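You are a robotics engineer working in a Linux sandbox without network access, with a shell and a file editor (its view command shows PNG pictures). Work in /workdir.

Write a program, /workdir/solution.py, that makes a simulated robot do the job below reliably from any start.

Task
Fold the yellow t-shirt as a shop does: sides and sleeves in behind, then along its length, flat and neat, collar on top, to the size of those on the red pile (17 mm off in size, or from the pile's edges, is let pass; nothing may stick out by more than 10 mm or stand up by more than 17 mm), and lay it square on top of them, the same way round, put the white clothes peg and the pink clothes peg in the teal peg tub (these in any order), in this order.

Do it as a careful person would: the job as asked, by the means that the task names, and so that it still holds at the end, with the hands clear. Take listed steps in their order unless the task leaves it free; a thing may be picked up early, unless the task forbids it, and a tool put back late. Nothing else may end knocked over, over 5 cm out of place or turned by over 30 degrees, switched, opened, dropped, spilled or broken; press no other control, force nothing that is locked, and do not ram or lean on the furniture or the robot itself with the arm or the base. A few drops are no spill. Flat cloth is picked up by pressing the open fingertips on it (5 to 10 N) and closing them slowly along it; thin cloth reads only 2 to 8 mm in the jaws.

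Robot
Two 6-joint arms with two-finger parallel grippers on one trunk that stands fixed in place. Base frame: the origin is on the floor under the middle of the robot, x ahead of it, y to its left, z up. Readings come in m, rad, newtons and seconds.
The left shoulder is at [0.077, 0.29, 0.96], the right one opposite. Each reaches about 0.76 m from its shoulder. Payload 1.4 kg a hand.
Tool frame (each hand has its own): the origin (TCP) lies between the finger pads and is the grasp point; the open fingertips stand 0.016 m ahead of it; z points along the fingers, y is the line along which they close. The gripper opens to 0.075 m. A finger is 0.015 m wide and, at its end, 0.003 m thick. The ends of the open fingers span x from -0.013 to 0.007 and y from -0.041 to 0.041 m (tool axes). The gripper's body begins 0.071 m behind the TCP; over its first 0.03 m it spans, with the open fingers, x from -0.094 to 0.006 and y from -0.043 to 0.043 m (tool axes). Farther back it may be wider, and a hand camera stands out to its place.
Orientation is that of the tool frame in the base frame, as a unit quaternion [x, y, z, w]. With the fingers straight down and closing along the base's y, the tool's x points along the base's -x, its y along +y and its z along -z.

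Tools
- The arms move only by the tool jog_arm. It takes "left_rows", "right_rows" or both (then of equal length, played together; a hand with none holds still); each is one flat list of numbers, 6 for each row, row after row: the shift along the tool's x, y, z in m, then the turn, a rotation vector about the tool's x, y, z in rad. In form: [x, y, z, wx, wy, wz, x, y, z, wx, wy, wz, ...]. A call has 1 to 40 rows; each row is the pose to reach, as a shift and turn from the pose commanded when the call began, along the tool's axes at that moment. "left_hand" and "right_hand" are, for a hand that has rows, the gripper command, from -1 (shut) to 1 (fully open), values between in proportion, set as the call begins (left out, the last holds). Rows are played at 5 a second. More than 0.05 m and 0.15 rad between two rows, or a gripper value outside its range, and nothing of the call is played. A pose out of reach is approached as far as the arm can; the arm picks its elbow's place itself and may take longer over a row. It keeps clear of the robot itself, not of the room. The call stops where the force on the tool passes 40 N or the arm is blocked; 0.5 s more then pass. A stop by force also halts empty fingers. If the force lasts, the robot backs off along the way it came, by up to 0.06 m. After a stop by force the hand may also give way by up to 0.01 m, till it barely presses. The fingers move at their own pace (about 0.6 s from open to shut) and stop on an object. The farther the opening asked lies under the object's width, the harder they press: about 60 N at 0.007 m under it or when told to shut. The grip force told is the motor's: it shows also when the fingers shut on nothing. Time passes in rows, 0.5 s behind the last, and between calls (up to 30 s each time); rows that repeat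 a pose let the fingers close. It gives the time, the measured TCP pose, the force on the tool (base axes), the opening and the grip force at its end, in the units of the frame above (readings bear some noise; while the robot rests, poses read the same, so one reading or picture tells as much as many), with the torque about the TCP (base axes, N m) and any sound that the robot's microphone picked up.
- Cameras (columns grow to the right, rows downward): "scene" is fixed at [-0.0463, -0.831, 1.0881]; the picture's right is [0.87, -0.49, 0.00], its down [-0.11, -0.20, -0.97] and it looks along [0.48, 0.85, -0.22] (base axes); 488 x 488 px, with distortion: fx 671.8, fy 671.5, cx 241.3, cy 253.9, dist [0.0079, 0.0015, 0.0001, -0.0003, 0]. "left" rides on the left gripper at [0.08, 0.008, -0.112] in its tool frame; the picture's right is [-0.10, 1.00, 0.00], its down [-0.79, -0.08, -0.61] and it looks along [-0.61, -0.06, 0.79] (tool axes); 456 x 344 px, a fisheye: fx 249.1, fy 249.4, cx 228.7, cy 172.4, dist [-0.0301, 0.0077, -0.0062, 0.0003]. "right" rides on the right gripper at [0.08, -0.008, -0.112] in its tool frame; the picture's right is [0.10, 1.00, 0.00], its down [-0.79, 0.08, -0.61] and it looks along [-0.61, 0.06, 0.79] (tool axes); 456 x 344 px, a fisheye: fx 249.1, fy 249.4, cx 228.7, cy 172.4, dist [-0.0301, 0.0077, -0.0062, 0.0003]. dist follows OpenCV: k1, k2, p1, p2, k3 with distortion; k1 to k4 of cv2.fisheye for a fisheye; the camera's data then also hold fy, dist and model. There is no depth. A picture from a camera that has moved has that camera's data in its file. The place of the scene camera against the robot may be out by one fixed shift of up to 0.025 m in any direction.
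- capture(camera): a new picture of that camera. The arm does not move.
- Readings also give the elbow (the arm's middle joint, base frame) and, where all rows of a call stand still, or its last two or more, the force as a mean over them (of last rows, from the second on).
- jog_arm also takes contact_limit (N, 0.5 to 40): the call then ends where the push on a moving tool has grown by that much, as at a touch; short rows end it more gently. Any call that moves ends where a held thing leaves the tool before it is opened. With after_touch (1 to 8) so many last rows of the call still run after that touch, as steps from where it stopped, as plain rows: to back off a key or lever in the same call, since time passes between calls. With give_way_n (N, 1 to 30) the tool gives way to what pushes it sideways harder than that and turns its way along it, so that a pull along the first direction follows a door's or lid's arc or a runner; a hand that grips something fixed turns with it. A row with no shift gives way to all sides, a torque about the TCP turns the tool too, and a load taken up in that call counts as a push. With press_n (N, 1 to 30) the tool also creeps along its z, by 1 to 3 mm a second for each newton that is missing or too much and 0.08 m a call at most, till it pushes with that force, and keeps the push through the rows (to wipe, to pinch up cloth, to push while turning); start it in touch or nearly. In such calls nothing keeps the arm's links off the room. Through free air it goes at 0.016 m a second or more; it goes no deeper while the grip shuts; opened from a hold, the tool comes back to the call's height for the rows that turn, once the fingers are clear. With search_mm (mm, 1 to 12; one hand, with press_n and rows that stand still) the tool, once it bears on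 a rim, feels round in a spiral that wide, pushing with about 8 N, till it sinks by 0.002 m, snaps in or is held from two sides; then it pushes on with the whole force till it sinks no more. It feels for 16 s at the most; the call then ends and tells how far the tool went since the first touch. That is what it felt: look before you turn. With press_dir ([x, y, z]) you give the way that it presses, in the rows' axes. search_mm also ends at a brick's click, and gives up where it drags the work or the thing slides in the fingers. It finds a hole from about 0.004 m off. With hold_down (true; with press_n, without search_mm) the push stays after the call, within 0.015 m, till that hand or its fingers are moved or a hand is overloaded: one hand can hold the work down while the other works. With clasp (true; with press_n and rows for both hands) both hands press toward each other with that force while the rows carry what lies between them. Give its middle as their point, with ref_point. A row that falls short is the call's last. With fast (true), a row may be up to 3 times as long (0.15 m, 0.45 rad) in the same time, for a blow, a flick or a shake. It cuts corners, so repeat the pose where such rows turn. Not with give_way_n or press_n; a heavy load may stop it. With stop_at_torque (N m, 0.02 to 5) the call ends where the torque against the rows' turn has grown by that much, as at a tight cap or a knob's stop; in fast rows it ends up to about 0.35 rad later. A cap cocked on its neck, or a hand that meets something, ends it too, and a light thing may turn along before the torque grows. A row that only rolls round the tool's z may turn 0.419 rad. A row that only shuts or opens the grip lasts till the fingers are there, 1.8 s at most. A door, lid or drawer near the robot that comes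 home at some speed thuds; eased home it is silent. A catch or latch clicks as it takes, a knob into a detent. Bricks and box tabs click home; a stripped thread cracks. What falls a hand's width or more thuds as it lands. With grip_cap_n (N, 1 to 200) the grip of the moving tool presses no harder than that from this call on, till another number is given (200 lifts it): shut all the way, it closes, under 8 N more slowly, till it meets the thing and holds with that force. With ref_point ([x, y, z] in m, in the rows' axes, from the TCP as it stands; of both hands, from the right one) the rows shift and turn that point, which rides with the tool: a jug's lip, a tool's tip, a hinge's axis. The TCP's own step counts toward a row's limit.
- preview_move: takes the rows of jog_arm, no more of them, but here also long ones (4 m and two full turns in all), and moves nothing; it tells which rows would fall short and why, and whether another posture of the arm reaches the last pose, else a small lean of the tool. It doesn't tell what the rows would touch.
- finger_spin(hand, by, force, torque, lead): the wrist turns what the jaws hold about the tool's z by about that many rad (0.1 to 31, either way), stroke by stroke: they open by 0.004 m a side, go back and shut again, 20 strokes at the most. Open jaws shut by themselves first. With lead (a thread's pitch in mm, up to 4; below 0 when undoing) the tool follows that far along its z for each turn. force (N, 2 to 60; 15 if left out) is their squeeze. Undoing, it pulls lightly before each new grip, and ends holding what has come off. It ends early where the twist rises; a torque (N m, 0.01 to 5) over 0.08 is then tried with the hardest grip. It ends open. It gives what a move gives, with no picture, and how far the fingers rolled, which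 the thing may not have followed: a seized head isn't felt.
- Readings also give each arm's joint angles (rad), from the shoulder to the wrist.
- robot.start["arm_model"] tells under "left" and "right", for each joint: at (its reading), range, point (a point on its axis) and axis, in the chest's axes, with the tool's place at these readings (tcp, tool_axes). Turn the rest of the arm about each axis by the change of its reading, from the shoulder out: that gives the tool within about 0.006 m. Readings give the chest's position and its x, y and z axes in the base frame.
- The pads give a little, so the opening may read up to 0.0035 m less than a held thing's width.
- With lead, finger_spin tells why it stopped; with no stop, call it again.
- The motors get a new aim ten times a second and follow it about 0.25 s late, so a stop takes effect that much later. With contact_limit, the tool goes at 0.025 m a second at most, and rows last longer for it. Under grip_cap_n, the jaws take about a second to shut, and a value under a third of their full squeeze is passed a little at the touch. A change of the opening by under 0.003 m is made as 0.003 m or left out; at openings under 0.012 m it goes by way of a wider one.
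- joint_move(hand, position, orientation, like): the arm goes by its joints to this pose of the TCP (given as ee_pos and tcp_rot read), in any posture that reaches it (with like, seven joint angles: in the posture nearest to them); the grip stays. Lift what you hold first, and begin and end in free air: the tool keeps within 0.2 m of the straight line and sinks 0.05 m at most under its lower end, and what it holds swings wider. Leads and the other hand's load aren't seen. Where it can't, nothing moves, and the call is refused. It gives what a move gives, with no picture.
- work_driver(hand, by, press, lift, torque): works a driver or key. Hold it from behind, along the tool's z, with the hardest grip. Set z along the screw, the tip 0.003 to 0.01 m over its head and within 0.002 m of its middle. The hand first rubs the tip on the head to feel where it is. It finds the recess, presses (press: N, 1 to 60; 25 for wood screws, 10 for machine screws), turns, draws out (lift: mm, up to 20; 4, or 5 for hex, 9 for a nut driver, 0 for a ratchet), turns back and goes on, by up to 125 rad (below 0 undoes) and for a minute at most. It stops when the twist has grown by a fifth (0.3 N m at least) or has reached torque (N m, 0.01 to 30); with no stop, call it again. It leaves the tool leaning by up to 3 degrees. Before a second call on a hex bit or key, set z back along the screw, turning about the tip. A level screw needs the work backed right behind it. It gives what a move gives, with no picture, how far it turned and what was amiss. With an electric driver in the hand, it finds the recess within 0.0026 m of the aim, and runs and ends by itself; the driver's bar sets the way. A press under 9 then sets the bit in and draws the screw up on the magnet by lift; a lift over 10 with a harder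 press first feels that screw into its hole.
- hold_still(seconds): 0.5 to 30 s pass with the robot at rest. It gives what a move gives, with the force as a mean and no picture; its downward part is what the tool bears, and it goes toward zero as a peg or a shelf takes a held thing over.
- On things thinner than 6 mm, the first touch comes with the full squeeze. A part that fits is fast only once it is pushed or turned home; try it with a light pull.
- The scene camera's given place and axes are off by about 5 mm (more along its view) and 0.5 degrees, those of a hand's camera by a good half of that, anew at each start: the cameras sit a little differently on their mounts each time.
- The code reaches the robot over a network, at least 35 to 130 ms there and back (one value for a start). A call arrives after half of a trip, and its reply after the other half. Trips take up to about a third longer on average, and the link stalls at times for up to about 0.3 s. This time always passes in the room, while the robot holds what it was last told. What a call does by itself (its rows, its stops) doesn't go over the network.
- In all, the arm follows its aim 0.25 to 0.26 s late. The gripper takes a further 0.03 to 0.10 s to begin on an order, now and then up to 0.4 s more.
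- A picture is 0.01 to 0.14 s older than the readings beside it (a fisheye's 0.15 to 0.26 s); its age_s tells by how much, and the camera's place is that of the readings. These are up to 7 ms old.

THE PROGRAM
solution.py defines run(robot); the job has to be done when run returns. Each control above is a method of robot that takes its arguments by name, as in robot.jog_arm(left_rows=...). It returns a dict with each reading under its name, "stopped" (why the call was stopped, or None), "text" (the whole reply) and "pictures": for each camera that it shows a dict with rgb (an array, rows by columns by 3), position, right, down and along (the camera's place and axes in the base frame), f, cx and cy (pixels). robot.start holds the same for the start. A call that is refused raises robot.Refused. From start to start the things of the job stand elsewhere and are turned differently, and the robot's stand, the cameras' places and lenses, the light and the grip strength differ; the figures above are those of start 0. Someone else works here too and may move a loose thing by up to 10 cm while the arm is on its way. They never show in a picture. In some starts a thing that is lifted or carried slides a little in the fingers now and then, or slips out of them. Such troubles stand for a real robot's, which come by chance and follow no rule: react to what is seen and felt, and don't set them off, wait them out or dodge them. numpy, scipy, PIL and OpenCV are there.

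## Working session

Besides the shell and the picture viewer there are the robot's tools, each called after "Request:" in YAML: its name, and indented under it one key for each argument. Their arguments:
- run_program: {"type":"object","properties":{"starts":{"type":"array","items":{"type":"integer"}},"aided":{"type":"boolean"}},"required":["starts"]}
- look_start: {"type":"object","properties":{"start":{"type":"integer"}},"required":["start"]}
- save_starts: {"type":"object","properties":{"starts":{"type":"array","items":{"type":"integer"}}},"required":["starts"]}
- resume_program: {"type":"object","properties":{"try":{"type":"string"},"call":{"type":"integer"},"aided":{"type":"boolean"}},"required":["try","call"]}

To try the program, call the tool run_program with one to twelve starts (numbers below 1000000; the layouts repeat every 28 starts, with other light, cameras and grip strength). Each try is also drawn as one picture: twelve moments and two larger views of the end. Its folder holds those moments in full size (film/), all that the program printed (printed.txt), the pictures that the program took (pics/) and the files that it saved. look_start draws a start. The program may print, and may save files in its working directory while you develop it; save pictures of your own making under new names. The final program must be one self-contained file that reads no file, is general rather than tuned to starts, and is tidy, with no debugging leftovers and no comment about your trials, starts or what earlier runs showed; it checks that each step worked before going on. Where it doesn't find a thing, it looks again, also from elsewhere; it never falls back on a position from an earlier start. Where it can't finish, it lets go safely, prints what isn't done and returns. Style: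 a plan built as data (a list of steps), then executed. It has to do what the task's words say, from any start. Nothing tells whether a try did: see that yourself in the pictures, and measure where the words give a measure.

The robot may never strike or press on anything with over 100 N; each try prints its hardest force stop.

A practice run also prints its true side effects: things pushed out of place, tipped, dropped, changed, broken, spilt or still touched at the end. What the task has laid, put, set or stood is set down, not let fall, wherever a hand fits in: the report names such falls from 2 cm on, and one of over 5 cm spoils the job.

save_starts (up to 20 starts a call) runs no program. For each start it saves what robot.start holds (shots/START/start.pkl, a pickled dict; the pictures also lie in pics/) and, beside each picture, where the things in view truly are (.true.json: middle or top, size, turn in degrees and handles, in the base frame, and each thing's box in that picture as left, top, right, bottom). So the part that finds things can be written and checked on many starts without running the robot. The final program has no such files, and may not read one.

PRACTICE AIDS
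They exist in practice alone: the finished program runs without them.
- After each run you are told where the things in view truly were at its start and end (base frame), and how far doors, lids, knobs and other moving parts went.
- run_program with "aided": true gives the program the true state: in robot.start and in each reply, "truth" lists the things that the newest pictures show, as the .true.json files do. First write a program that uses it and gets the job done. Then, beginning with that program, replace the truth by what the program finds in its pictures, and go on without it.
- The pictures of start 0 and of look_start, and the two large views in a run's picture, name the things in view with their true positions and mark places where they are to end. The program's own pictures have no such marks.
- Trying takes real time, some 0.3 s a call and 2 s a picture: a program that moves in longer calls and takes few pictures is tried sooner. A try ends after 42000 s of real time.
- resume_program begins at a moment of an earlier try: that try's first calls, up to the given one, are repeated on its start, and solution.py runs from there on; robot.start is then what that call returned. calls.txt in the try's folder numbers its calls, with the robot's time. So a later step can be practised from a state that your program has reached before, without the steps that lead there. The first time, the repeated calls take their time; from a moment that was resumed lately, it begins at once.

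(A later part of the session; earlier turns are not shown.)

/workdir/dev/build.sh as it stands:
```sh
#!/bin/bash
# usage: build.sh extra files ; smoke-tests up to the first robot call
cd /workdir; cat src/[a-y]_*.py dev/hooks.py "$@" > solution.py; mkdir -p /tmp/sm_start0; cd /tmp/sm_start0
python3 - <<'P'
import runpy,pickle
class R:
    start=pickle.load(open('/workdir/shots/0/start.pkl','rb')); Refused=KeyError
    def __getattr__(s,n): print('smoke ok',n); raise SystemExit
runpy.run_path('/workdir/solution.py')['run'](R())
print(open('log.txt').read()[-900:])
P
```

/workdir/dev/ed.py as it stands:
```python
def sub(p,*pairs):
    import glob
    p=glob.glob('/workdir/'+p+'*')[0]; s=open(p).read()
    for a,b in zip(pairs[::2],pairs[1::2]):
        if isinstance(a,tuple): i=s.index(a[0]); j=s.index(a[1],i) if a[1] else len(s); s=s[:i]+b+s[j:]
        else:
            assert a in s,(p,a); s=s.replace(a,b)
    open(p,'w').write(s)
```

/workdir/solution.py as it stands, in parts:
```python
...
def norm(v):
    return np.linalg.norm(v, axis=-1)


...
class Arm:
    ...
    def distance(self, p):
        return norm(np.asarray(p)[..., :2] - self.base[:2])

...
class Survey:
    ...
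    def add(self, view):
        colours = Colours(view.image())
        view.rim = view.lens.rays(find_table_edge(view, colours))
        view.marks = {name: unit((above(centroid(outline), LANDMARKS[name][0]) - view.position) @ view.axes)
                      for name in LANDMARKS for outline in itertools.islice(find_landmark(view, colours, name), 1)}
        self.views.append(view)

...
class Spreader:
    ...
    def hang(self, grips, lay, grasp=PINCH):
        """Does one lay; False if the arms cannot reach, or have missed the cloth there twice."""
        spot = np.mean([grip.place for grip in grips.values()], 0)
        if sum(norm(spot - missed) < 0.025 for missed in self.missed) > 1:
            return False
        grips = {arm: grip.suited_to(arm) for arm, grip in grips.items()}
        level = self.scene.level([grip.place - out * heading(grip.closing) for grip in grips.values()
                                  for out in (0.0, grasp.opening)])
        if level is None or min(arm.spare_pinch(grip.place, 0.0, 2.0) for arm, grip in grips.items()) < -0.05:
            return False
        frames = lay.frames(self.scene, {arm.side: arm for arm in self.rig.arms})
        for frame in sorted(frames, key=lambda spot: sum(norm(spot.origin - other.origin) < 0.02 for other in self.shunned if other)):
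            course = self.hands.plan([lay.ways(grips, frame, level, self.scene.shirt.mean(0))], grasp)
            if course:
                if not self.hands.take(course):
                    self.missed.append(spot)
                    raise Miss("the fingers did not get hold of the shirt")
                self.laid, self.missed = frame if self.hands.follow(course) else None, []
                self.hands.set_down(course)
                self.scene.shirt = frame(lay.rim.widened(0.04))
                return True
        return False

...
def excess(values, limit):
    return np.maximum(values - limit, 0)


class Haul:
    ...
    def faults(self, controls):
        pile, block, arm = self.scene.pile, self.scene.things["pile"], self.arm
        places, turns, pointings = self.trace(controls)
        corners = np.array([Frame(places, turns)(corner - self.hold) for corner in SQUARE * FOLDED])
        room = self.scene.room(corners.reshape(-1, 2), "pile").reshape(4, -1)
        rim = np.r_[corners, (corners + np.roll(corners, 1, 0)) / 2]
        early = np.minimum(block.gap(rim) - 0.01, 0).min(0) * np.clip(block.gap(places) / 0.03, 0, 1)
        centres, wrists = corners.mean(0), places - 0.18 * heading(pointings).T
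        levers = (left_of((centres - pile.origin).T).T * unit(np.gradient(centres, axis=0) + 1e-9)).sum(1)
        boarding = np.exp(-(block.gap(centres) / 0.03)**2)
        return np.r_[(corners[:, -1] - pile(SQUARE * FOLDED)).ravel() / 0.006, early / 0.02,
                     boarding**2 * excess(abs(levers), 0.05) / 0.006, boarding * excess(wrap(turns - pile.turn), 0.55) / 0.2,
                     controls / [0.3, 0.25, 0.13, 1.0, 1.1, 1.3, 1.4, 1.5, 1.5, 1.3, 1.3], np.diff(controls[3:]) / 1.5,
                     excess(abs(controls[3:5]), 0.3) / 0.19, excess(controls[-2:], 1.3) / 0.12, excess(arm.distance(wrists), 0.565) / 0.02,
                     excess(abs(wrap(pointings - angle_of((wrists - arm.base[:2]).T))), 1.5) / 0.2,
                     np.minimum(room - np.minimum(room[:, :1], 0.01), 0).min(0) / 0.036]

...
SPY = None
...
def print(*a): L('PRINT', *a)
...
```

```bash
cd /workdir; for n in 351 270; do (timeout -s INT 70 python3 -u dev/dry.py $n 8 > /dev/null 2>&1) & done; wait; for n in 351 270; do echo == $n; grep -v "pinch True\|follow True\|open from" /tmp/dry_start$n/log.txt | cut -d']' -f2- | cut -c1-110 | head -42; done
```

```text
== 351
 STEP find the things
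 STEP move the pegs out of the way
 STEP spread the shirt
 look 1 the_shirt 0.027 [0.399, 0.453] h10
   pose [0.451, 0.555] 3.32  [0.0, 0.19, 0.0, 0.19]
  try end [0.468, 0.446]
   lay [0.338, 0.2] 4.88
   course l 57 46 0.9 
 look 2 end 0.062 [0.288, 0.493] h10
   pose [0.196, 0.274] 6.2  [0.53, 0.5, 0.0, 0.35]
  try ends [0.333, 0.246] [0.272, 0.671]
   lay [0.562, 0.112] 0.16
   course rl 43 93 1.8 
 look 3 ends 0.105 [0.404, 0.317] h10
   pose [0.6, 0.499] 2.4  [0.99, 0.99, 0.43, 0.5]
  try side [0.261, 0.302] [0.475, 0.576]
   lay [0.55, 0.525] 2.72
   course rl 52 201 1.6 
 look 4 side 0.135 [0.476, 0.325] h10
 STEP fold in the first side
   lay [0.238, 0.675] 3.28
   course lr 48 200 1.3 
 look 5 first_side 0.114 [0.306, 0.468] h10
   strip [[-172, -172, -172, -213, -250, -206], [85, 85, 85, 86, 86, 85]] 0.433 collar [-0.012, 0.42] hem [-0.
 STEP fold in the second side
   strip [[-172, -172, -172, -213, -250, -208], [85, 85, 85, 85, 86, 85]] 0.4326 collar [-0.012, 0.42] hem [-0
   course l 24 18 1.0 
 STEP fold in the second sleeve
 look 6 second_sleeve 0.112 [0.306, 0.467] h10
   strip [[-172, -172, -172, -214, -250, -207], [85, 85, 85, 85, 86, 86]] 0.4329 collar [-0.012, 0.421] hem [-
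   course l 31 110 1.2 
 look 7 second_sleeve 0.078 [0.263, 0.465] h10
   strip [[-94, -94, -94, -94, -94, -94], [94, 94, 94, 94, 94, 94]] 0.4333 collar [-0.004, 0.42] hem [-0.092, 
 STEP fold it along its length
   strip [[-95, -94, -94, -94, -94, -94], [94, 94, 94, 94, 95, 94]] 0.4331 collar [-0.004, 0.42] hem [-0.093, 
   course lr 50 2156 18.5 r:gap5@49=19 r:py@49=12 r:px@49=8
   course lr 52 809 11.6 r:gap5@51=12 r:py@51=5 r:px@51=5
   course lr 53 628 10.2 r:gap5@52=4 r:pz@8=2 r:gap3@11=1
   course lr 54 386 1.8 
 look 8 its_length 0.043 [0.289, 0.329] h10
   truth [[0, 0], [0, 0], [0, 0], [0, 0], [0, 0], [0, 0]]
   packet [0.189, 0.23] [0.289, 0.329] 6.4234
== 270
 STEP find the things
 STEP move the pegs out of the way
 STEP spread the shirt
 look 1 the_shirt 0.027 [0.339, 0.523] h10
   pose [0.371, 0.412] 0.94  [0.0, 0.19, 0.0, 0.19]
  try end [0.408, 0.516]
   lay [0.425, 0.175] 5.12
   course l 55 40 0.9 
 look 2 end 0.062 [0.307, 0.448] h10
   pose [0.27, 0.213] 0.16  [0.52, 0.5, 0.0, 0.35]
  try ends [0.409, 0.218] [0.249, 0.617]
   lay [0.612, 0.188] 0.32
   course rl 42 106 1.3 
 look 3 ends 0.105 [0.424, 0.364] h10
   pose [0.587, 0.575] 2.56  [0.99, 0.99, 0.43, 0.5]
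  try side [0.284, 0.329] [0.451, 0.629]
   lay [0.588, 0.575] 2.64
   course rl 50 213 1.5 
 look 4 side 0.135 [0.497, 0.382] h10
 STEP fold in the first side
   lay [0.562, 0.6] 2.64
   course lr 45 352 4.6 l:gap2@11=5 l:gap3@13=4 l:pz@11=4
 look 5 first_side 0.114 [0.494, 0.393] h10
   strip [[-170, -171, -172, -215, -249, -206], [86, 85, 85, 86, 85, 86]] 0.4343 collar [-0.012, 0.422] hem [-
 STEP fold in the second side
   strip [[-170, -171, -172, -214, -250, -205], [86, 85, 85, 85, 85, 86]] 0.4346 collar [-0.012, 0.422] hem [-
   course l 24 210 4.4 l:gap3@11=4 l:elbow@11=4 l:pz@11=4
 STEP fold in the second sleeve
 look 6 second_sleeve 0.113 [0.493, 0.392] h10
   strip [[-170, -171, -171, -214, -251, -206], [85, 85, 85, 86, 85, 86]] 0.435 collar [-0.012, 0.423] hem [-0
   course l 31 356 8.0 l:level@11=8 l:gap3@11=7 l:pz@11=6
   course r 31 4879 24.2 r:lean@11=24 r:px@11=22 r:py@11=15
 PRINT fold in the second sleeve: the shirt is out of reach
 STEP spread the shirt
   pose [0.563, 0.6] 2.64  [0.99, 0.04, 0.99, 0.68]
  try side [0.49, 0.213] [0.674, 0.515]
   lay [0.588, 0.575] 2.64
   course rl 46 315 3.6 l:elbow@11=4 l:gap3@13=3 l:gap2@11=3
 look 7 side 0.135 [0.497, 0.382] h10
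 STEP fold in the first side
   lay [0.562, 0.6] 2.64
   course lr 45 354 4.5 l:gap2@11=4 l:gap3@13=4 l:pz@11=3
```

```bash
cd /workdir; mkdir -p old/src070 && cp src/*.py old/src070/; cat src/[a-y]_*.py > solution.py; python3 - <<'E'
import ast,re,collections
s=open('solution.py').read(); t=ast.parse(s)
print(len(s.splitlines()), max(map(len,s.splitlines())))
words=collections.Counter(re.findall(r'[A-Za-z_]\w*',s))
names=set()
for n in ast.walk(t):
    if isinstance(n,(ast.FunctionDef,ast.ClassDef)): names.add(n.name)
    if isinstance(n,ast.Name) and isinstance(n.ctx,ast.Store): names.add(n.id)
    if isinstance(n,ast.Attribute) and isinstance(n.ctx,ast.Store): names.add(n.attr)
print([n for n in names if words[n]<2])
print([i for i,l in enumerate(s.splitlines(),1) if len(l)>130])
print(re.findall(r'open\(|pickle|truth|SPY',s))
E
head -30 solution.py
```

```text
2259 139
['__call__', '__getitem__', '__add__']
[1623, 1923]
[]
"""Spreads, folds and stacks a t-shirt, then puts two clothes pegs into their tub."""

import collections
import copy
import itertools

import cv2
import numpy as np
from scipy import ndimage
from scipy.linalg import solveh_banded
from scipy.optimize import least_squares
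from scipy.spatial import cKDTree
from scipy.spatial.transform import Rotation

cv2.setNumThreads(1)


class Trouble(Exception):
    """A step could not be done."""


class Miss(Trouble):
    """The fingers did not get hold; the step can simply be tried again."""


# ---------------------------------------------------------------- geometry

TABLE = 0.74
UP = np.array([0.0, 0.0, 1.0])
```

```bash
cd /workdir; python3 - <<'E'
exec(open('dev/ed.py').read())
sub('src/j','''        for frame in sorted(frames, key=lambda spot: sum(norm(spot.origin - other.origin) < 0.02 for other in self.shunned if other)):
''','''        shunned = [frame.origin for frame in self.shunned if frame]
        for frame in sorted(frames, key=lambda frame: sum(norm(frame.origin - place) < 0.02 for place in shunned)):
''')
sub('src/l','''excess(controls[-2:], 1.3) / 0.12, excess(arm.distance(wrists), 0.565) / 0.02,
''','''excess(controls[-2:], 1.3) / 0.12,
                     excess(arm.distance(wrists), 0.565) / 0.02,
''')
E
bash dev/build.sh dev/spyon.py dev/spyshirt.py; timeout 200 python3 dev/dry.py 143 3 | tail -3; cp src/*.py old/src070/; cat src/[a-y]_*.py > solution.py; python3 -c "
import solution; print(solution.run)"; rm -rf __pycache__
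```

```text
smoke ok joint_move
[22|0|c2] STEP put the pink peg in the tub
[22|0|c2] PRINT Done.

<function run at 0x7ff3a169b100>
```

Request:
run_program:
  starts: [400,401,402,403,404,405,406,407,408,409,410,411]

```text
start 400: the program ran to its end; ended at 1452 s after 831 calls; force stops 0; side effects: none; picture: runs/070_start400/film.png
truly, at the start (base frame, m): yellow t-shirt middle [0.507, 0.295, 0.766], its own corners (two of the hem, then the upper outer ends) [[0.521, 0.282, 0.741], [0.511, 0.348, 0.741], [0.504, 0.39, 0.745], [0.541, 0.202, 0.741]], the middle of its top edge [0.549, 0.402, 0.741], 24% lying open; white clothes peg middle [0.318, 0.006, 0.748], turned -90.0 degrees; teal peg tub top [0.336, -0.217, 0.744], turned -102.0 degrees; pink clothes peg middle [0.44, 0.005, 0.748], turned -2.0 degrees; teal peg tub middle [0.336, -0.217, 0.76], turned -102.0 degrees; folded red t-shirt middle [0.567, -0.151, 0.771], turned -90.0 degrees; folded red t-shirt middle [0.565, -0.149, 0.75], turned -93.0 degrees
truly, at the end (base frame, m): yellow t-shirt middle [0.555, -0.149, 0.795], its own corners (two of the hem, then the upper outer ends) [[0.609, -0.109, 0.788], [0.605, -0.154, 0.792], [0.537, -0.155, 0.79], [0.638, -0.18, 0.796]], the middle of its top edge [0.685, -0.152, 0.78], 30% lying open; white clothes peg middle [0.322, -0.221, 0.752], turned 97.0 degrees; pink clothes peg middle [0.276, -0.233, 0.752], turned -91.0 degrees; teal peg tub middle [0.299, -0.237, 0.76], turned -82.0 degrees
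truly, parts that move: top dark chest of drawers dark drawer slides from 0 (shut) to 313 (open) mm: 0 at the start, 0 to 0 on the way, 0 at the end
see that it lies neat on the pile: the folded shirt lies askew
Done.

start 401: the program ran to its end; ended at 529 s after 356 calls; force stops 0; side effects: none; picture: runs/070_start401/film.png
truly, at the start (base frame, m): yellow t-shirt middle [0.552, 0.088, 0.766], its own corners (two of the hem, then the upper outer ends) [[0.565, 0.075, 0.741], [0.556, 0.141, 0.741], [0.549, 0.183, 0.745], [0.585, -0.005, 0.741]], the middle of its top edge [0.595, 0.195, 0.741], 24% lying open; white clothes peg middle [0.383, -0.105, 0.748], turned 130.0 degrees; teal peg tub top [0.412, -0.34, 0.744], turned -101.0 degrees; pink clothes peg middle [0.362, -0.227, 0.748], turned 34.0 degrees; teal peg tub middle [0.412, -0.34, 0.76], turned -101.0 degrees; folded red t-shirt middle [0.614, -0.169, 0.771], turned -86.0 degrees; folded red t-shirt middle [0.615, -0.164, 0.75], turned -89.0 degrees
truly, at the end (base frame, m): yellow t-shirt middle [0.597, -0.161, 0.794], its own corners (two of the hem, then the upper outer ends) [[0.648, -0.121, 0.791], [0.628, -0.148, 0.791], [0.599, -0.16, 0.798], [0.683, -0.19, 0.793]], the middle of its top edge [0.723, -0.151, 0.783], 31% lying open; white clothes peg middle [0.427, -0.339, 0.752], turned 77.0 degrees; teal peg tub top [0.412, -0.34, 0.744], turned -101.0 degrees; pink clothes peg middle [0.398, -0.335, 0.753], turned 81.0 degrees; brass oil cup middle [0.37, 0.625, 0.758], turned 180.0 degrees; teal peg tub middle [0.412, -0.34, 0.76], turned -101.0 degrees
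Done.

start 402: the program ran to its end; ended at 2070 s after 1186 calls; force stops 0; side effects: peg white on the floor; picture: runs/070_start402/film.png
truly, at the start (base frame, m): yellow t-shirt middle [0.532, 0.137, 0.766], its own corners (two of the hem, then the upper outer ends) [[0.55, 0.131, 0.741], [0.514, 0.187, 0.741], [0.491, 0.223, 0.745], [0.6, 0.065, 0.741]], the middle of its top edge [0.528, 0.252, 0.741], 24% lying open; white clothes peg middle [0.404, -0.076, 0.748], turned 179.0 degrees; teal peg tub top [0.277, -0.319, 0.744], turned -89.0 degrees; pink clothes peg middle [0.276, -0.098, 0.748], turned -15.0 degrees; teal peg tub middle [0.277, -0.319, 0.76], turned -89.0 degrees; folded red t-shirt middle [0.52, -0.238, 0.771], turned -77.0 degrees; folded red t-shirt middle [0.519, -0.229, 0.75], turned -80.0 degrees
truly, at the end (base frame, m): yellow t-shirt middle [0.511, -0.244, 0.795], its own corners (two of the hem, then the upper outer ends) [[0.553, -0.191, 0.787], [0.544, -0.219, 0.791], [0.51, -0.241, 0.79], [0.598, -0.252, 0.791]], the middle of its top edge [0.639, -0.217, 0.776], 31% lying open; pink clothes peg middle [0.288, -0.316, 0.748], turned -89.0 degrees; brass oil cup middle [0.32, 0.675, 0.758], turned 180.0 degrees
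truly, parts that move: top dark chest of drawers dark drawer slides from 0 (shut) to 313 (open) mm: 0 at the start, 0 to 0 on the way, 0 at the end
lay it on the pile: the folded shirt could not be drawn onto the pile
see that it lies neat on the pile: the folded shirt is not of the pile's size
see that it lies neat on the pile: the folded shirt is not of the pile's size
see that it lies neat on the pile: the folded shirt is not of the pile's size
put the pink peg in the tub: the tub is not to be seen
Not done: put the pink peg in the tub

start 403: the program ran to its end; ended at 1673 s after 944 calls; force stops 0; side effects: none; picture: runs/070_start403/film.png
truly, at the start (base frame, m): yellow t-shirt middle [0.405, 0.173, 0.766], its own corners (two of the hem, then the upper outer ends) [[0.424, 0.173, 0.741], [0.371, 0.213, 0.741], [0.336, 0.238, 0.745], [0.495, 0.13, 0.741]], the middle of its top edge [0.36, 0.278, 0.741], 24% lying open; white clothes peg middle [0.467, -0.072, 0.748], turned -18.0 degrees; teal peg tub top [0.61, -0.262, 0.744], turned -37.0 degrees; pink clothes peg middle [0.514, -0.182, 0.748], turned 21.0 degrees
truly, at the end (base frame, m): yellow t-shirt middle [0.661, 0.047, 0.795], its own corners (two of the hem, then the upper outer ends) [[0.693, 0.134, 0.791], [0.709, 0.103, 0.791], [0.637, 0.067, 0.79], [0.733, 0.068, 0.801]], the middle of its top edge [0.703, 0.158, 0.783], 28% lying open; white clothes peg middle [0.603, -0.292, 0.752], turned -30.0 degrees; teal peg tub top [0.603, -0.267, 0.744], turned -36.0 degrees; pink clothes peg middle [0.616, -0.259, 0.752], turned -32.0 degrees
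see that it lies neat on the pile: the folded shirt has a part that sticks out
see that it lies neat on the pile: the folded shirt lies off the pile's edges
Done.

start 404: the program ran to its end; ended at 1461 s after 849 calls; force stops 0; side effects: none; picture: runs/070_start404/film.png
truly, at the start (base frame, m): yellow t-shirt middle [0.492, 0.261, 0.766], its own corners (two of the hem, then the upper outer ends) [[0.511, 0.261, 0.741], [0.46, 0.304, 0.741], [0.427, 0.33, 0.745], [0.579, 0.214, 0.741]], the middle of its top edge [0.453, 0.369, 0.741], 24% lying open; white clothes peg middle [0.396, 0.067, 0.748], turned 21.0 degrees; teal peg tub top [0.37, -0.201, 0.744], turned -126.0 degrees; pink clothes peg middle [0.365, -0.018, 0.748], turned -23.0 degrees; teal peg tub middle [0.37, -0.201, 0.76], turned -126.0 degrees; folded red t-shirt middle [0.626, -0.048, 0.771], turned -96.0 degrees; folded red t-shirt middle [0.624, -0.05, 0.75], turned -99.0 degrees
truly, at the end (base frame, m): yellow t-shirt middle [0.625, -0.051, 0.794], its own corners (two of the hem, then the upper outer ends) [[0.692, -0.031, 0.789], [0.676, -0.05, 0.789], [0.634, -0.029, 0.789], [0.688, -0.097, 0.8]], the middle of its top edge [0.742, -0.073, 0.775], 29% lying open; white clothes peg middle [0.379, -0.209, 0.752], turned 56.0 degrees; teal peg tub top [0.368, -0.2, 0.744], turned -126.0 degrees; pink clothes peg middle [0.358, -0.184, 0.752], turned -130.0 degrees
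truly, parts that move: top dark chest of drawers dark drawer slides from 0 (shut) to 313 (open) mm: 0 at the start, 0 to 0 on the way, 0 at the end
see that it lies neat on the pile: the folded shirt is not of the pile's size
see that it lies neat on the pile: the folded shirt is not of the pile's size
Done.

start 405: the program ran to its end; ended at 471 s after 320 calls; force stops 0; side effects: none; picture: runs/070_start405/film.png
truly, at the start (base frame, m): yellow t-shirt middle [0.449, 0.173, 0.766], its own corners (two of the hem, then the upper outer ends) [[0.468, 0.175, 0.741], [0.412, 0.211, 0.741], [0.375, 0.232, 0.745], [0.542, 0.138, 0.741]], the middle of its top edge [0.396, 0.275, 0.741], 24% lying open; white clothes peg middle [0.468, -0.018, 0.748], turned -16.0 degrees; pink clothes peg middle [0.536, -0.129, 0.748], turned -173.0 degrees
truly, at the end (base frame, m): yellow t-shirt middle [0.713, -0.022, 0.795], its own corners (two of the hem, then the upper outer ends) [[0.741, 0.057, 0.789], [0.74, 0.039, 0.793], [0.695, -0.016, 0.791], [0.782, 0.0, 0.802]], the middle of its top edge [0.781, 0.075, 0.783], 28% lying open; white clothes peg middle [0.648, -0.27, 0.752], turned -38.0 degrees; teal peg tub top [0.646, -0.254, 0.744], turned -42.0 degrees; pink clothes peg middle [0.661, -0.252, 0.752], turned 141.0 degrees
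Done.

start 406: the program ran to its end; ended at 1705 s after 962 calls; force stops 0; side effects: none; picture: runs/070_start406/film.png
truly, at the start (base frame, m): yellow t-shirt middle [0.422, 0.18, 0.766], its own corners (two of the hem, then the upper outer ends) [[0.44, 0.183, 0.741], [0.381, 0.214, 0.741], [0.344, 0.233, 0.745], [0.517, 0.152, 0.741]], the middle of its top edge [0.361, 0.277, 0.741], 24% lying open; white clothes peg middle [0.463, -0.109, 0.748], turned -86.0 degrees; teal peg tub top [0.626, -0.247, 0.744], turned -52.0 degrees; pink clothes peg middle [0.522, -0.187, 0.748], turned 41.0 degrees; folded red t-shirt middle [0.628, 0.047, 0.771], turned -14.0 degrees; folded red t-shirt middle [0.626, 0.043, 0.75], turned -17.0 degrees
truly, at the end (base frame, m): yellow t-shirt middle [0.626, 0.041, 0.795], its own corners (two of the hem, then the upper outer ends) [[0.605, 0.132, 0.787], [0.654, 0.114, 0.791], [0.611, 0.049, 0.786], [0.686, 0.084, 0.798]], the middle of its top edge [0.655, 0.152, 0.783], 28% lying open; white clothes peg middle [0.625, -0.253, 0.752], turned -49.0 degrees; teal peg tub top [0.621, -0.249, 0.744], turned -50.0 degrees; pink clothes peg middle [0.646, -0.239, 0.753], turned -48.0 degrees
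see that it lies neat on the pile: the folded shirt is not of the pile's size
fold it along its length: the shirt is out of reach
see that it lies neat on the pile: the folded shirt is not of the pile's size
fold it along its length: the shirt is out of reach
Done.

start 407: the program ran to its end; ended at 6113 s after 2963 calls; force stops 0; side effects: tee on the floor; picture: runs/070_start407/film.png
truly, at the start (base frame, m): yellow t-shirt middle [0.419, 0.421, 0.766], its own corners (two of the hem, then the upper outer ends) [[0.437, 0.424, 0.741], [0.38, 0.457, 0.741], [0.343, 0.478, 0.745], [0.512, 0.389, 0.741]], the middle of its top edge [0.362, 0.521, 0.741], 24% lying open; white clothes peg middle [0.438, 0.174, 0.748], turned 68.0 degrees; teal peg tub top [0.584, 0.007, 0.744], turned -32.0 degrees; pink clothes peg middle [0.527, 0.086, 0.748], turned 32.0 degrees; folded red t-shirt middle [0.621, 0.283, 0.771], turned -68.0 degrees
truly, at the end (base frame, m): yellow t-shirt middle [0.417, 0.061, 0.016], its own corners (two of the hem, then the upper outer ends) [[0.399, -0.032, 0.015], [0.227, 0.192, 0.011], [0.33, 0.136, 0.001], [0.568, -0.099, 0.016]], the middle of its top edge [0.468, -0.027, 0.002], 31% lying open; white clothes peg middle [0.635, 0.118, 0.748], turned -23.0 degrees; teal peg tub top [0.6, -0.004, 0.744], turned -24.0 degrees; pink clothes peg middle [0.474, 0.072, 0.748], turned 117.0 degrees
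spread the shirt: the shirt could not be spread out
spread the shirt: the shirt could not be spread out
spread the shirt: the shirt could not be spread out
spread the shirt: the shirt could not be spread out
fold in the first side: the line of the first fold is out of reach
fold in the first side: the line of the first fold is out of reach
fold in the second sleeve: the second side is not folded neatly
spread the shirt: the yellow shirt is not to be seen
spread the shirt: the yellow shirt is not to be seen
spread the shirt: the yellow shirt is not to be seen
spread the shirt: the yellow shirt is not to be seen
spread the shirt: the yellow shirt is not to be seen
spread the shirt: the yellow shirt is not to be seen
spread the shirt: the yellow shirt is not to be seen
spread the shirt: the yellow shirt is not to be seen
spread the shirt: the yellow shirt is not to be seen
spread the shirt: the yellow shirt is not to be seen
spread the shirt: the yellow shirt is not to be seen
spread the shirt: the yellow shirt is not to be seen
spread the shirt: the yellow shirt is not to be seen
spread the shirt: the yellow shirt is not to be seen
spread the shirt: the yellow shirt is not to be seen
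spread the shirt: the yellow shirt is not to be seen
spread the shirt: the yellow shirt is not to be seen
spread the shirt: the yellow shirt is not to be seen
spread the shirt: the yellow shirt is not to be seen
spread the shirt: the yellow shirt is not to be seen
spread the shirt: the yellow shirt is not to be seen
spread the shirt: the yellow shirt is not to be seen
spread the shirt: the yellow shirt is not to be seen
Not done: spread the shirt, fold in the first side, fold in the second side, fold in the second sleeve, fold it along its length, lay it on the pile, see that it lies neat on the pile, put the white peg in the tub, put the pink peg in the tub

start 408: the program ran to its end; ended at 6636 s after 3551 calls; force stops 0; side effects: none; picture: runs/070_start408/film.png
truly, at the start (base frame, m): yellow t-shirt middle [0.414, 0.307, 0.766], its own corners (two of the hem, then the upper outer ends) [[0.43, 0.316, 0.741], [0.364, 0.327, 0.741], [0.323, 0.334, 0.745], [0.512, 0.311, 0.741]], the middle of its top edge [0.325, 0.381, 0.741], 24% lying open; white clothes peg middle [0.463, 0.005, 0.748], turned -65.0 degrees; teal peg tub top [0.609, -0.17, 0.744], turned -30.0 degrees; pink clothes peg middle [0.491, -0.089, 0.748], turned 30.0 degrees
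truly, at the end (base frame, m): yellow t-shirt middle [0.72, 0.028, 0.796], its own corners (two of the hem, then the upper outer ends) [[0.737, 0.069, 0.795], [0.764, 0.045, 0.789], [0.72, 0.038, 0.787], [0.788, 0.037, 0.797]], the middle of its top edge [0.819, 0.102, 0.784], 30% lying open; white clothes peg middle [0.595, -0.202, 0.753], turned 159.0 degrees; teal peg tub top [0.6, -0.182, 0.744], turned -30.0 degrees; pink clothes peg middle [0.607, -0.171, 0.752], turned 152.0 degrees
see that it lies neat on the pile: the folded shirt is not of the pile's size
see that it lies neat on the pile: the folded shirt lies off the pile's edges
see that it lies neat on the pile: the folded shirt lies askew
see that it lies neat on the pile: the folded shirt lies askew
see that it lies neat on the pile: the folded shirt lies askew
see that it lies neat on the pile: the folded shirt lies off the pile's edges
fold in the first side: the first side is not folded neatly
see that it lies neat on the pile: the folded shirt lies off the pile's edges
see that it lies neat on the pile: the folded shirt is not of the pile's size
fold in the first side: the first side is not folded neatly
see that it lies neat on the pile: the folded shirt is not of the pile's size
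see that it lies neat on the pile: the folded shirt lies askew
see that it lies neat on the pile: the folded shirt lies askew
see that it lies neat on the pile: the folded shirt lies askew
see that it lies neat on the pile: the folded shirt lies off the pile's edges
Done.

start 409: the program ran to its end; ended at 912 s after 562 calls; force stops 0; side effects: none; picture: runs/070_start409/film.png
truly, at the start (base frame, m): yellow t-shirt middle [0.428, 0.175, 0.766], its own corners (two of the hem, then the upper outer ends) [[0.444, 0.185, 0.741], [0.378, 0.193, 0.741], [0.336, 0.198, 0.745], [0.526, 0.182, 0.741]], the middle of its top edge [0.337, 0.245, 0.741], 24% lying open; white clothes peg middle [0.378, -0.042, 0.748], turned -168.0 degrees; teal peg tub top [0.61, -0.239, 0.744], turned -77.0 degrees; pink clothes peg middle [0.5, -0.202, 0.748], turned -152.0 degrees; folded red t-shirt middle [0.666, 0.056, 0.771], turned -21.0 degrees; folded red t-shirt middle [0.663, 0.055, 0.75], turned -24.0 degrees
truly, at the end (base frame, m): yellow t-shirt middle [0.665, 0.045, 0.795], its own corners (two of the hem, then the upper outer ends) [[0.677, 0.116, 0.797], [0.698, 0.109, 0.794], [0.627, 0.065, 0.792], [0.717, 0.085, 0.804]], the middle of its top edge [0.691, 0.148, 0.783], 27% lying open; white clothes peg middle [0.592, -0.252, 0.752], turned -82.0 degrees; teal peg tub top [0.599, -0.243, 0.744], turned -79.0 degrees; pink clothes peg middle [0.617, -0.241, 0.753], turned -74.0 degrees
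see that it lies neat on the pile: the folded shirt is not of the pile's size
Done.

start 410: the program ran to its end; ended at 6126 s after 3142 calls; force stops 0; side effects: none; picture: runs/070_start410/film.png
truly, at the start (base frame, m): yellow t-shirt middle [0.338, 0.479, 0.766], its own corners (two of the hem, then the upper outer ends) [[0.353, 0.49, 0.741], [0.286, 0.493, 0.741], [0.244, 0.495, 0.745], [0.435, 0.494, 0.741]], the middle of its top edge [0.241, 0.542, 0.741], 24% lying open; white clothes peg middle [0.392, 0.259, 0.748], turned 38.0 degrees; teal peg tub top [0.581, 0.101, 0.744], turned -46.0 degrees; pink clothes peg middle [0.45, 0.173, 0.748], turned 13.0 degrees; teal peg tub middle [0.581, 0.101, 0.76], turned -46.0 degrees; folded red t-shirt middle [0.627, 0.361, 0.771], turned -31.0 degrees; folded red t-shirt middle [0.62, 0.367, 0.75], turned -34.0 degrees
truly, at the end (base frame, m): yellow t-shirt middle [0.35, 0.5, 0.761], its own corners (two of the hem, then the upper outer ends) [[0.353, 0.508, 0.742], [0.375, 0.644, 0.746], [0.334, 0.47, 0.757], [0.49, 0.373, 0.746]], the middle of its top edge [0.332, 0.359, 0.742], 35% lying open; white clothes peg middle [0.605, 0.217, 0.748], turned -11.0 degrees; teal peg tub top [0.571, 0.087, 0.744], turned -37.0 degrees; pink clothes peg middle [0.561, 0.25, 0.748], turned -27.0 degrees
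spread the shirt: the shirt could not be spread out
spread the shirt: the shirt could not be spread out
spread the shirt: the shirt could not be spread out
spread the shirt: the shirt could not be spread out
spread the shirt: the shirt could not be spread out
spread the shirt: the shirt could not be spread out
spread the shirt: the shirt could not be spread out
spread the shirt: the pink peg is not to be seen
Not done: spread the shirt, fold in the first side, fold in the second side, fold in the second sleeve, fold it along its length, lay it on the pile, see that it lies neat on the pile, put the white peg in the tub, put the pink peg in the tub

start 411: the program ran to its end; ended at 1244 s after 697 calls; force stops 0; side effects: none; picture: runs/070_start411/film.png
truly, at the start (base frame, m): yellow t-shirt middle [0.507, 0.124, 0.766], its own corners (two of the hem, then the upper outer ends) [[0.524, 0.114, 0.741], [0.5, 0.177, 0.741], [0.484, 0.216, 0.745], [0.56, 0.04, 0.741]], the middle of its top edge [0.526, 0.237, 0.741], 24% lying open; white clothes peg middle [0.449, -0.034, 0.748], turned -68.0 degrees; teal peg tub top [0.391, -0.316, 0.744], turned -99.0 degrees; pink clothes peg middle [0.413, -0.115, 0.748], turned -11.0 degrees; teal peg tub middle [0.391, -0.316, 0.76], turned -99.0 degrees
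truly, at the end (base frame, m): yellow t-shirt middle [0.61, -0.23, 0.795], its own corners (two of the hem, then the upper outer ends) [[0.649, -0.19, 0.792], [0.649, -0.204, 0.791], [0.61, -0.23, 0.791], [0.699, -0.239, 0.79]], the middle of its top edge [0.728, -0.183, 0.776], 30% lying open; white clothes peg middle [0.405, -0.328, 0.752], turned -105.0 degrees; teal peg tub top [0.39, -0.316, 0.744], turned -99.0 degrees; pink clothes peg middle [0.376, -0.326, 0.752], turned -99.0 degrees; teal peg tub middle [0.39, -0.316, 0.76], turned -99.0 degrees
fold it along its length: the folded shirt is not of the pile's size
see that it lies neat on the pile: the folded shirt lies off the pile's edges
Done.
```

```bash
cd /workdir; for d in runs/070_*; do echo $d $(stat -c %y $d/film.png | cut -c12-19) $(ls $d/pics/*.png | wc -l); done; df -h /workdir | tail -1
```

```text
runs/070_start400 00:00:00 208
runs/070_start401 00:00:00 110
runs/070_start402 00:00:00 283
runs/070_start403 00:00:00 226
runs/070_start404 00:00:00 207
runs/070_start405 00:00:00 98
runs/070_start406 00:00:00 225
runs/070_start407 00:00:00 844
runs/070_start408 00:00:00 741
runs/070_start409 00:00:00 147
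runs/070_start410 00:00:00 664
runs/070_start411 00:00:00 176
/dev/vda        252G  9.4G   72G  12% /
```

View /workdir/runs/070_start402/film.png

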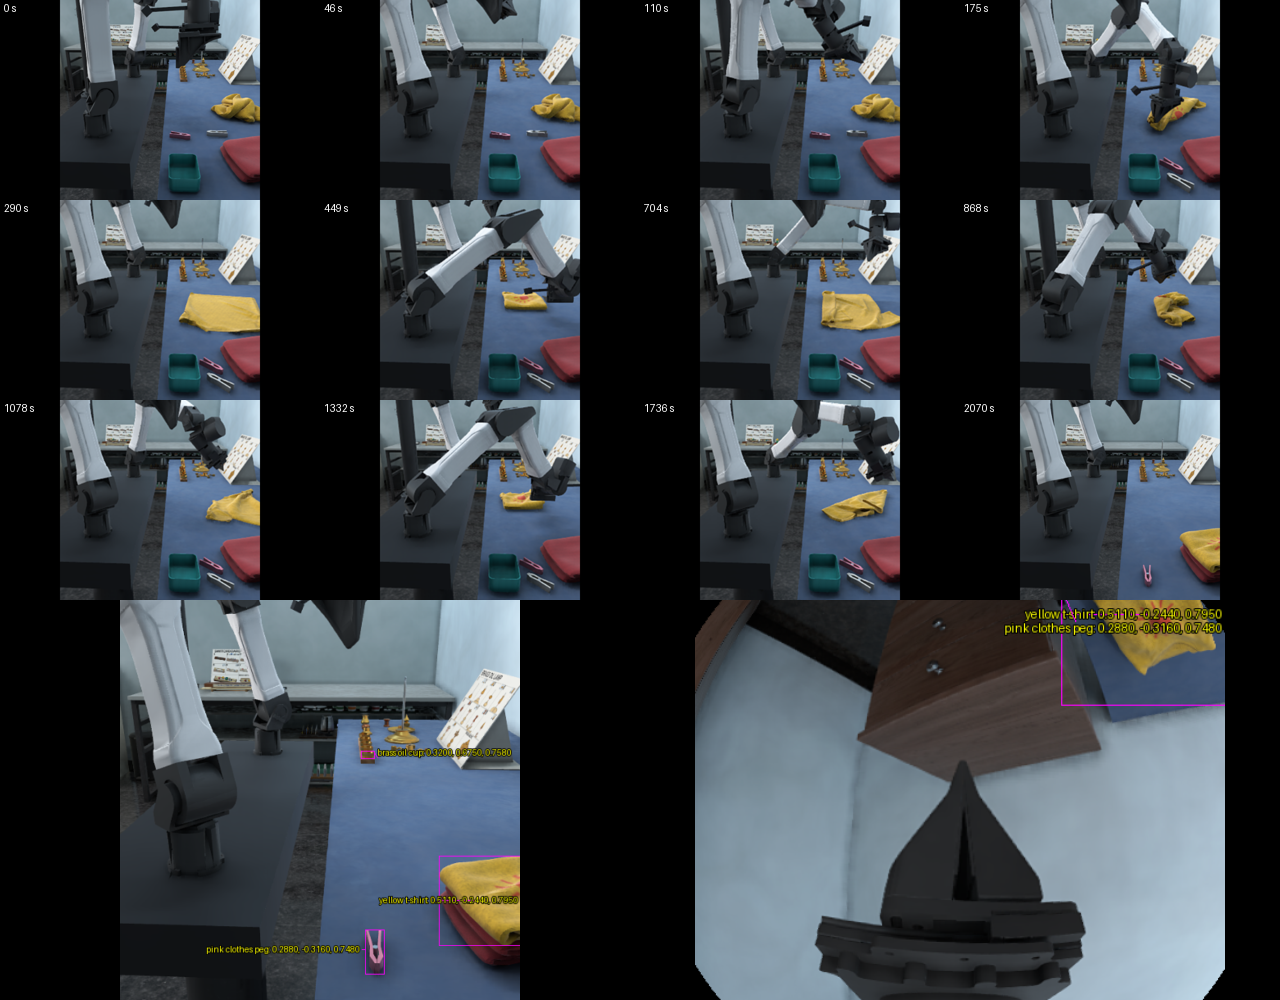

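```bash
cd /workdir; cat > dev/lastp.py <<'E'
import cv2,numpy as np,glob,os,sys
ims=[]
for a in sys.argv[1:]:
    d,lo,hi=a.split(':')
    fs=sorted(glob.glob('/workdir/runs/%s/pics/*t.png'%d),key=lambda f:int(os.path.basename(f).split('_')[0]))
    for f in fs[int(lo):int(hi) or None]:
        im=cv2.resize(cv2.imread(f),(380,287)); cv2.putText(im,d[-3:]+' '+os.path.basename(f)[:-4],(5,20),0,.6,(0,255,255),2); ims.append(im)
while len(ims)%4: ims.append(ims[0]*0)
cv2.imwrite('/workdir/pics/tmp.png',np.vstack([np.hstack(ims[i:i+4]) for i in range(0,len(ims),4)]))
E
python3 dev/lastp.py 070_start402:-29:-17; tail -75 runs/070_start402/calls.txt | head -36 | cut -c1-80 | tr '\n' ';'
```

```text
1112 1984.6 s capture;1113 1986.2 s jog_arm;1114 1986.4 s preview_move;1115 1988.5 s jog_arm;1116 1990.3 s jog_arm;1117 1991.6 s jog_arm;1118 1992.6 s jog_arm;1119 1995.1 s jog_arm;1120 1995.2 s capture;1121 1996.6 s jog_arm;1122 1998.6 s jog_arm;1123 1999.8 s jog_arm;1124 2001.8 s jog_arm;1125 2001.8 s capture;1126 2003.8 s jog_arm;1127 2003.9 s capture;1128 2005.1 s jog_arm;1129 2005.1 s capture;1130 2006.3 s jog_arm;1131 2006.4 s capture;1132 2009.0 s jog_arm;1133 2009.0 s capture;1134 2011.3 s jog_arm;1135 2011.5 s preview_move;1136 2013.7 s jog_arm;1137 2015.5 s jog_arm;1138 2016.8 s jog_arm;1139 2017.7 s jog_arm;1140 2020.3 s jog_arm;1141 2020.4 s capture;1142 2021.8 s jog_arm;1143 2023.8 s jog_arm;1144 2024.9 s jog_arm;1145 2026.3 s jog_arm;1146 2026.4 s capture;1147 2028.1 s jog_arm;
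```

View /workdir/pics/tmp.png

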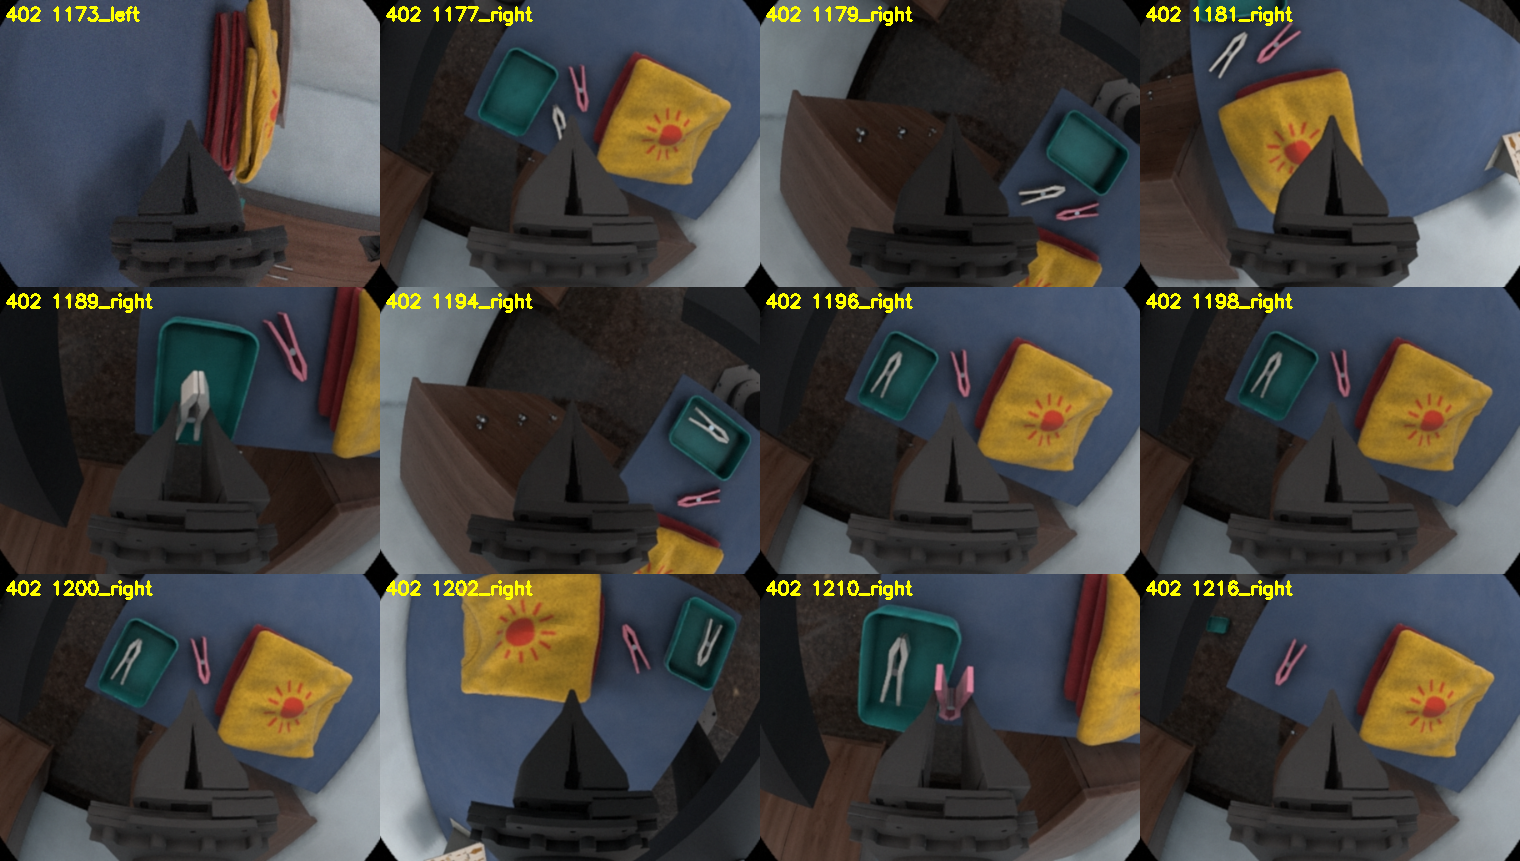

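```bash
cd /workdir; python3 dev/lastp.py 070_start400:-12:0
```

```text
(no output)
```

View /workdir/pics/tmp.png

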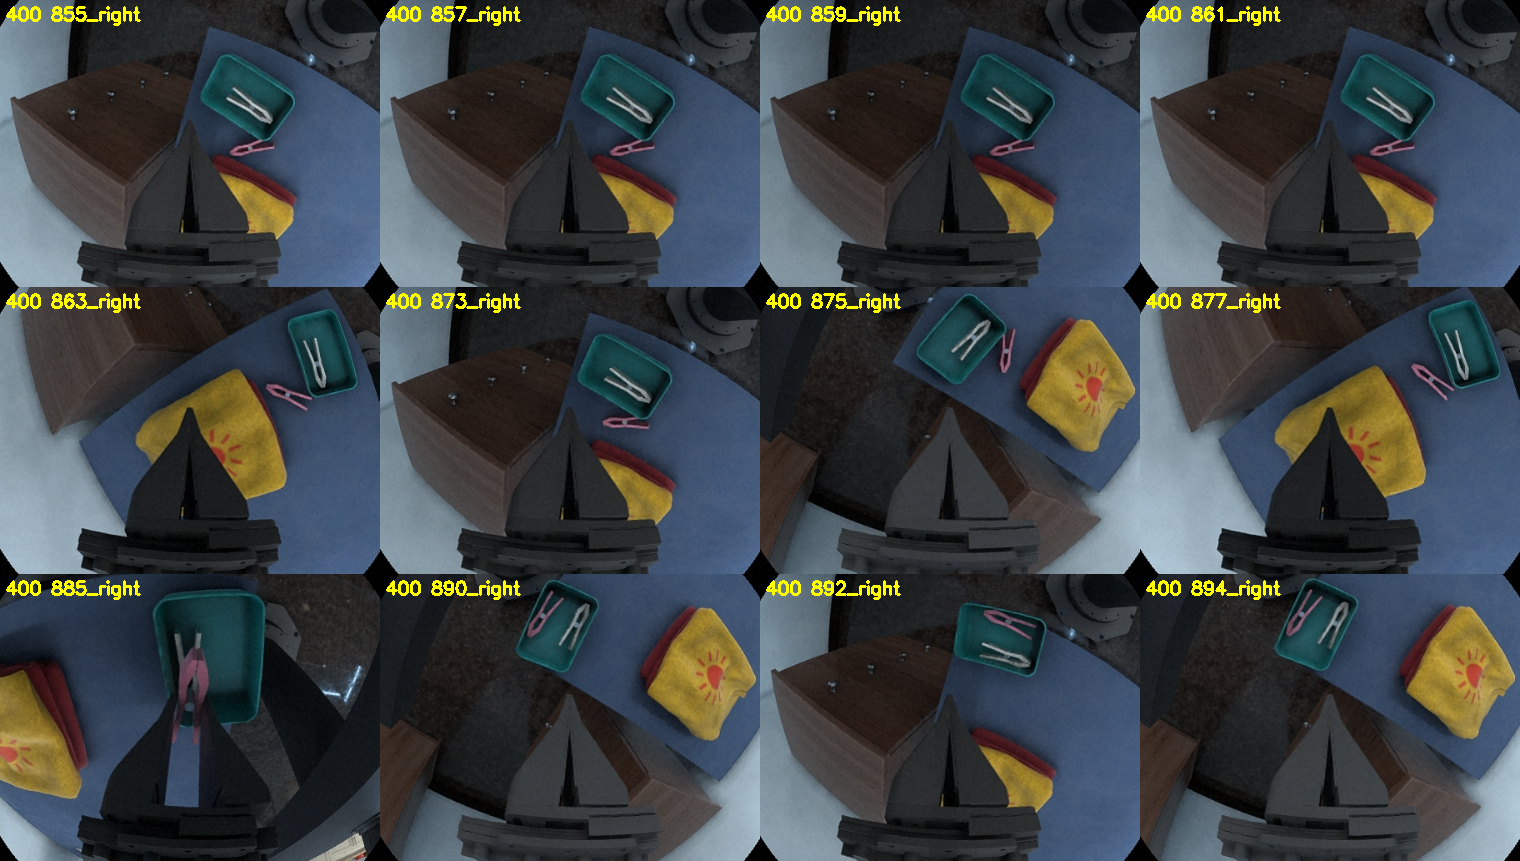

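```bash
cd /workdir; cat dev/build.sh; cut -c1-330 dev/spyon.py; ls dev/spy*; cut -c1-300 dev/spy.py 2>/dev/null | head -60
```

```text
#!/bin/bash
# usage: build.sh extra files ; smoke-tests up to the first robot call
cd /workdir; cat src/[a-y]_*.py dev/hooks.py "$@" > solution.py; mkdir -p /tmp/sm_start0; cd /tmp/sm_start0
python3 - <<'P'
import runpy,pickle
class R:
    start=pickle.load(open('/workdir/shots/0/start.pkl','rb')); Refused=KeyError
    def __getattr__(s,n): print('smoke ok',n); raise SystemExit
runpy.run_path('/workdir/solution.py')['run'](R())
print(open('log.txt').read()[-900:])
P
SPY = None
# why(course): which constraint is worst
def why(c):
    q=np.hstack([t+np.array([a.joint_error(x) for x in t]) for a,t in c.tracks.items()]); m=abs(c.strains(q)[0])
    names=[]
    for a in c.arms: names+=[a.side[0]+':'+n for n in ['px','py','pz']+['gap%d'%i for i in range(1,10)]+['floor']+['j%d'%i for i in range(6)]+['level','lean','elbow']]
    names+=['arm%d'%i for i in range(16)]
    o=np.argsort(-m.max(0))[:3]
    return ' '.join('%s@%d=%.0f'%(names[k],m[:,k].argmax(),m[:,k].max()) for k in o)
def L(*a): SPY.log(*a)
def watch(cls, name, tell):
    old = getattr(cls, name)
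    def new(self, *a, **k):
        r = old(self, *a, **k); tell(self, r, *a, **k); return r
    setattr(cls, name, new)
def pack(V): return [(v.arm.side, cv2.imencode('.jpg', v.rgb[..., ::-1], [1, 97, cv2.IMWRITE_JPEG_SAMPLING_FACTOR, cv2.IMWRITE_JPEG_SAMPLING_FACTOR_444])[1], v.position, v.axes, v.shut, v.q, v.way) for v in V]
def mm(arms): return [round(a.width * 1000, 1) for a in arms]
watch(Course, '__init__', lambda s, r, *a: (s.grasp or not s.sound) and L('  course', ''.join(a.side[0] for a in s.arms), s.length, round(s.cost), round(s.fault, 1), why(s) * bool(s.fault > 3)))
watch(Hands, 'take', lambda s, r, c, *a: L('  pinch', r, mm(c.arms), [((a.pose()[0] - w.places[HOLD_ROW]) * 1000).round().tolist() for a, w in zip(c.arms, c.ways)]))
watch(Hands, 'follow', lambda s, r, c, *a: L('  follow', r, mm(c.arms), [((a.pose()[0] - w.places[-1]) * 1000).round().tolist() for a, w in zip(c.arms, c.ways)]))
_lg = Hands.let_go
def let_go(s, arms, *o): L('  open from', mm(arms)); _lg(s, arms, *o)
Hands.let_go = let_go
watch(Rig, 'recover', lambda s, r, a: L('  RECOVER', a.side))
watch(Scene, 'locate', lambda s, r, n: L('  at', n, r.centre, round(r.turn, 2)))
def keep_scene(sc):
    sv = sc.survey; pickle.dump(dict(errors=[a.error for a in sc.rig.arms], table=sv.table, places=sv.places, heap=sc.shirt.mean(0), pile=(sc.pile.origin, sc.pile.turn), things={k: vars(b) for k, b in sc.things.items()}), open('/workdir/dev/scene/%d.pkl' % START, 'wb'))
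def load_scene(sc, n):
    D = pickle.load(open('/workdir/dev/scene/%d.pkl' % n, 'rb')); sc.rig.left.error, sc.rig.right.error = D['errors']; sc.survey.table, sc.survey.places, sc.shirt = D['table'], D['places'], disc(D['heap'], .17)
    sc.pile = Frame(*D['pile']); sc.things = {k: Block(**b) for k, b in D['things'].items()}; sc.map_surroundings()
dev/spyon.py
dev/spyshirt.py
```

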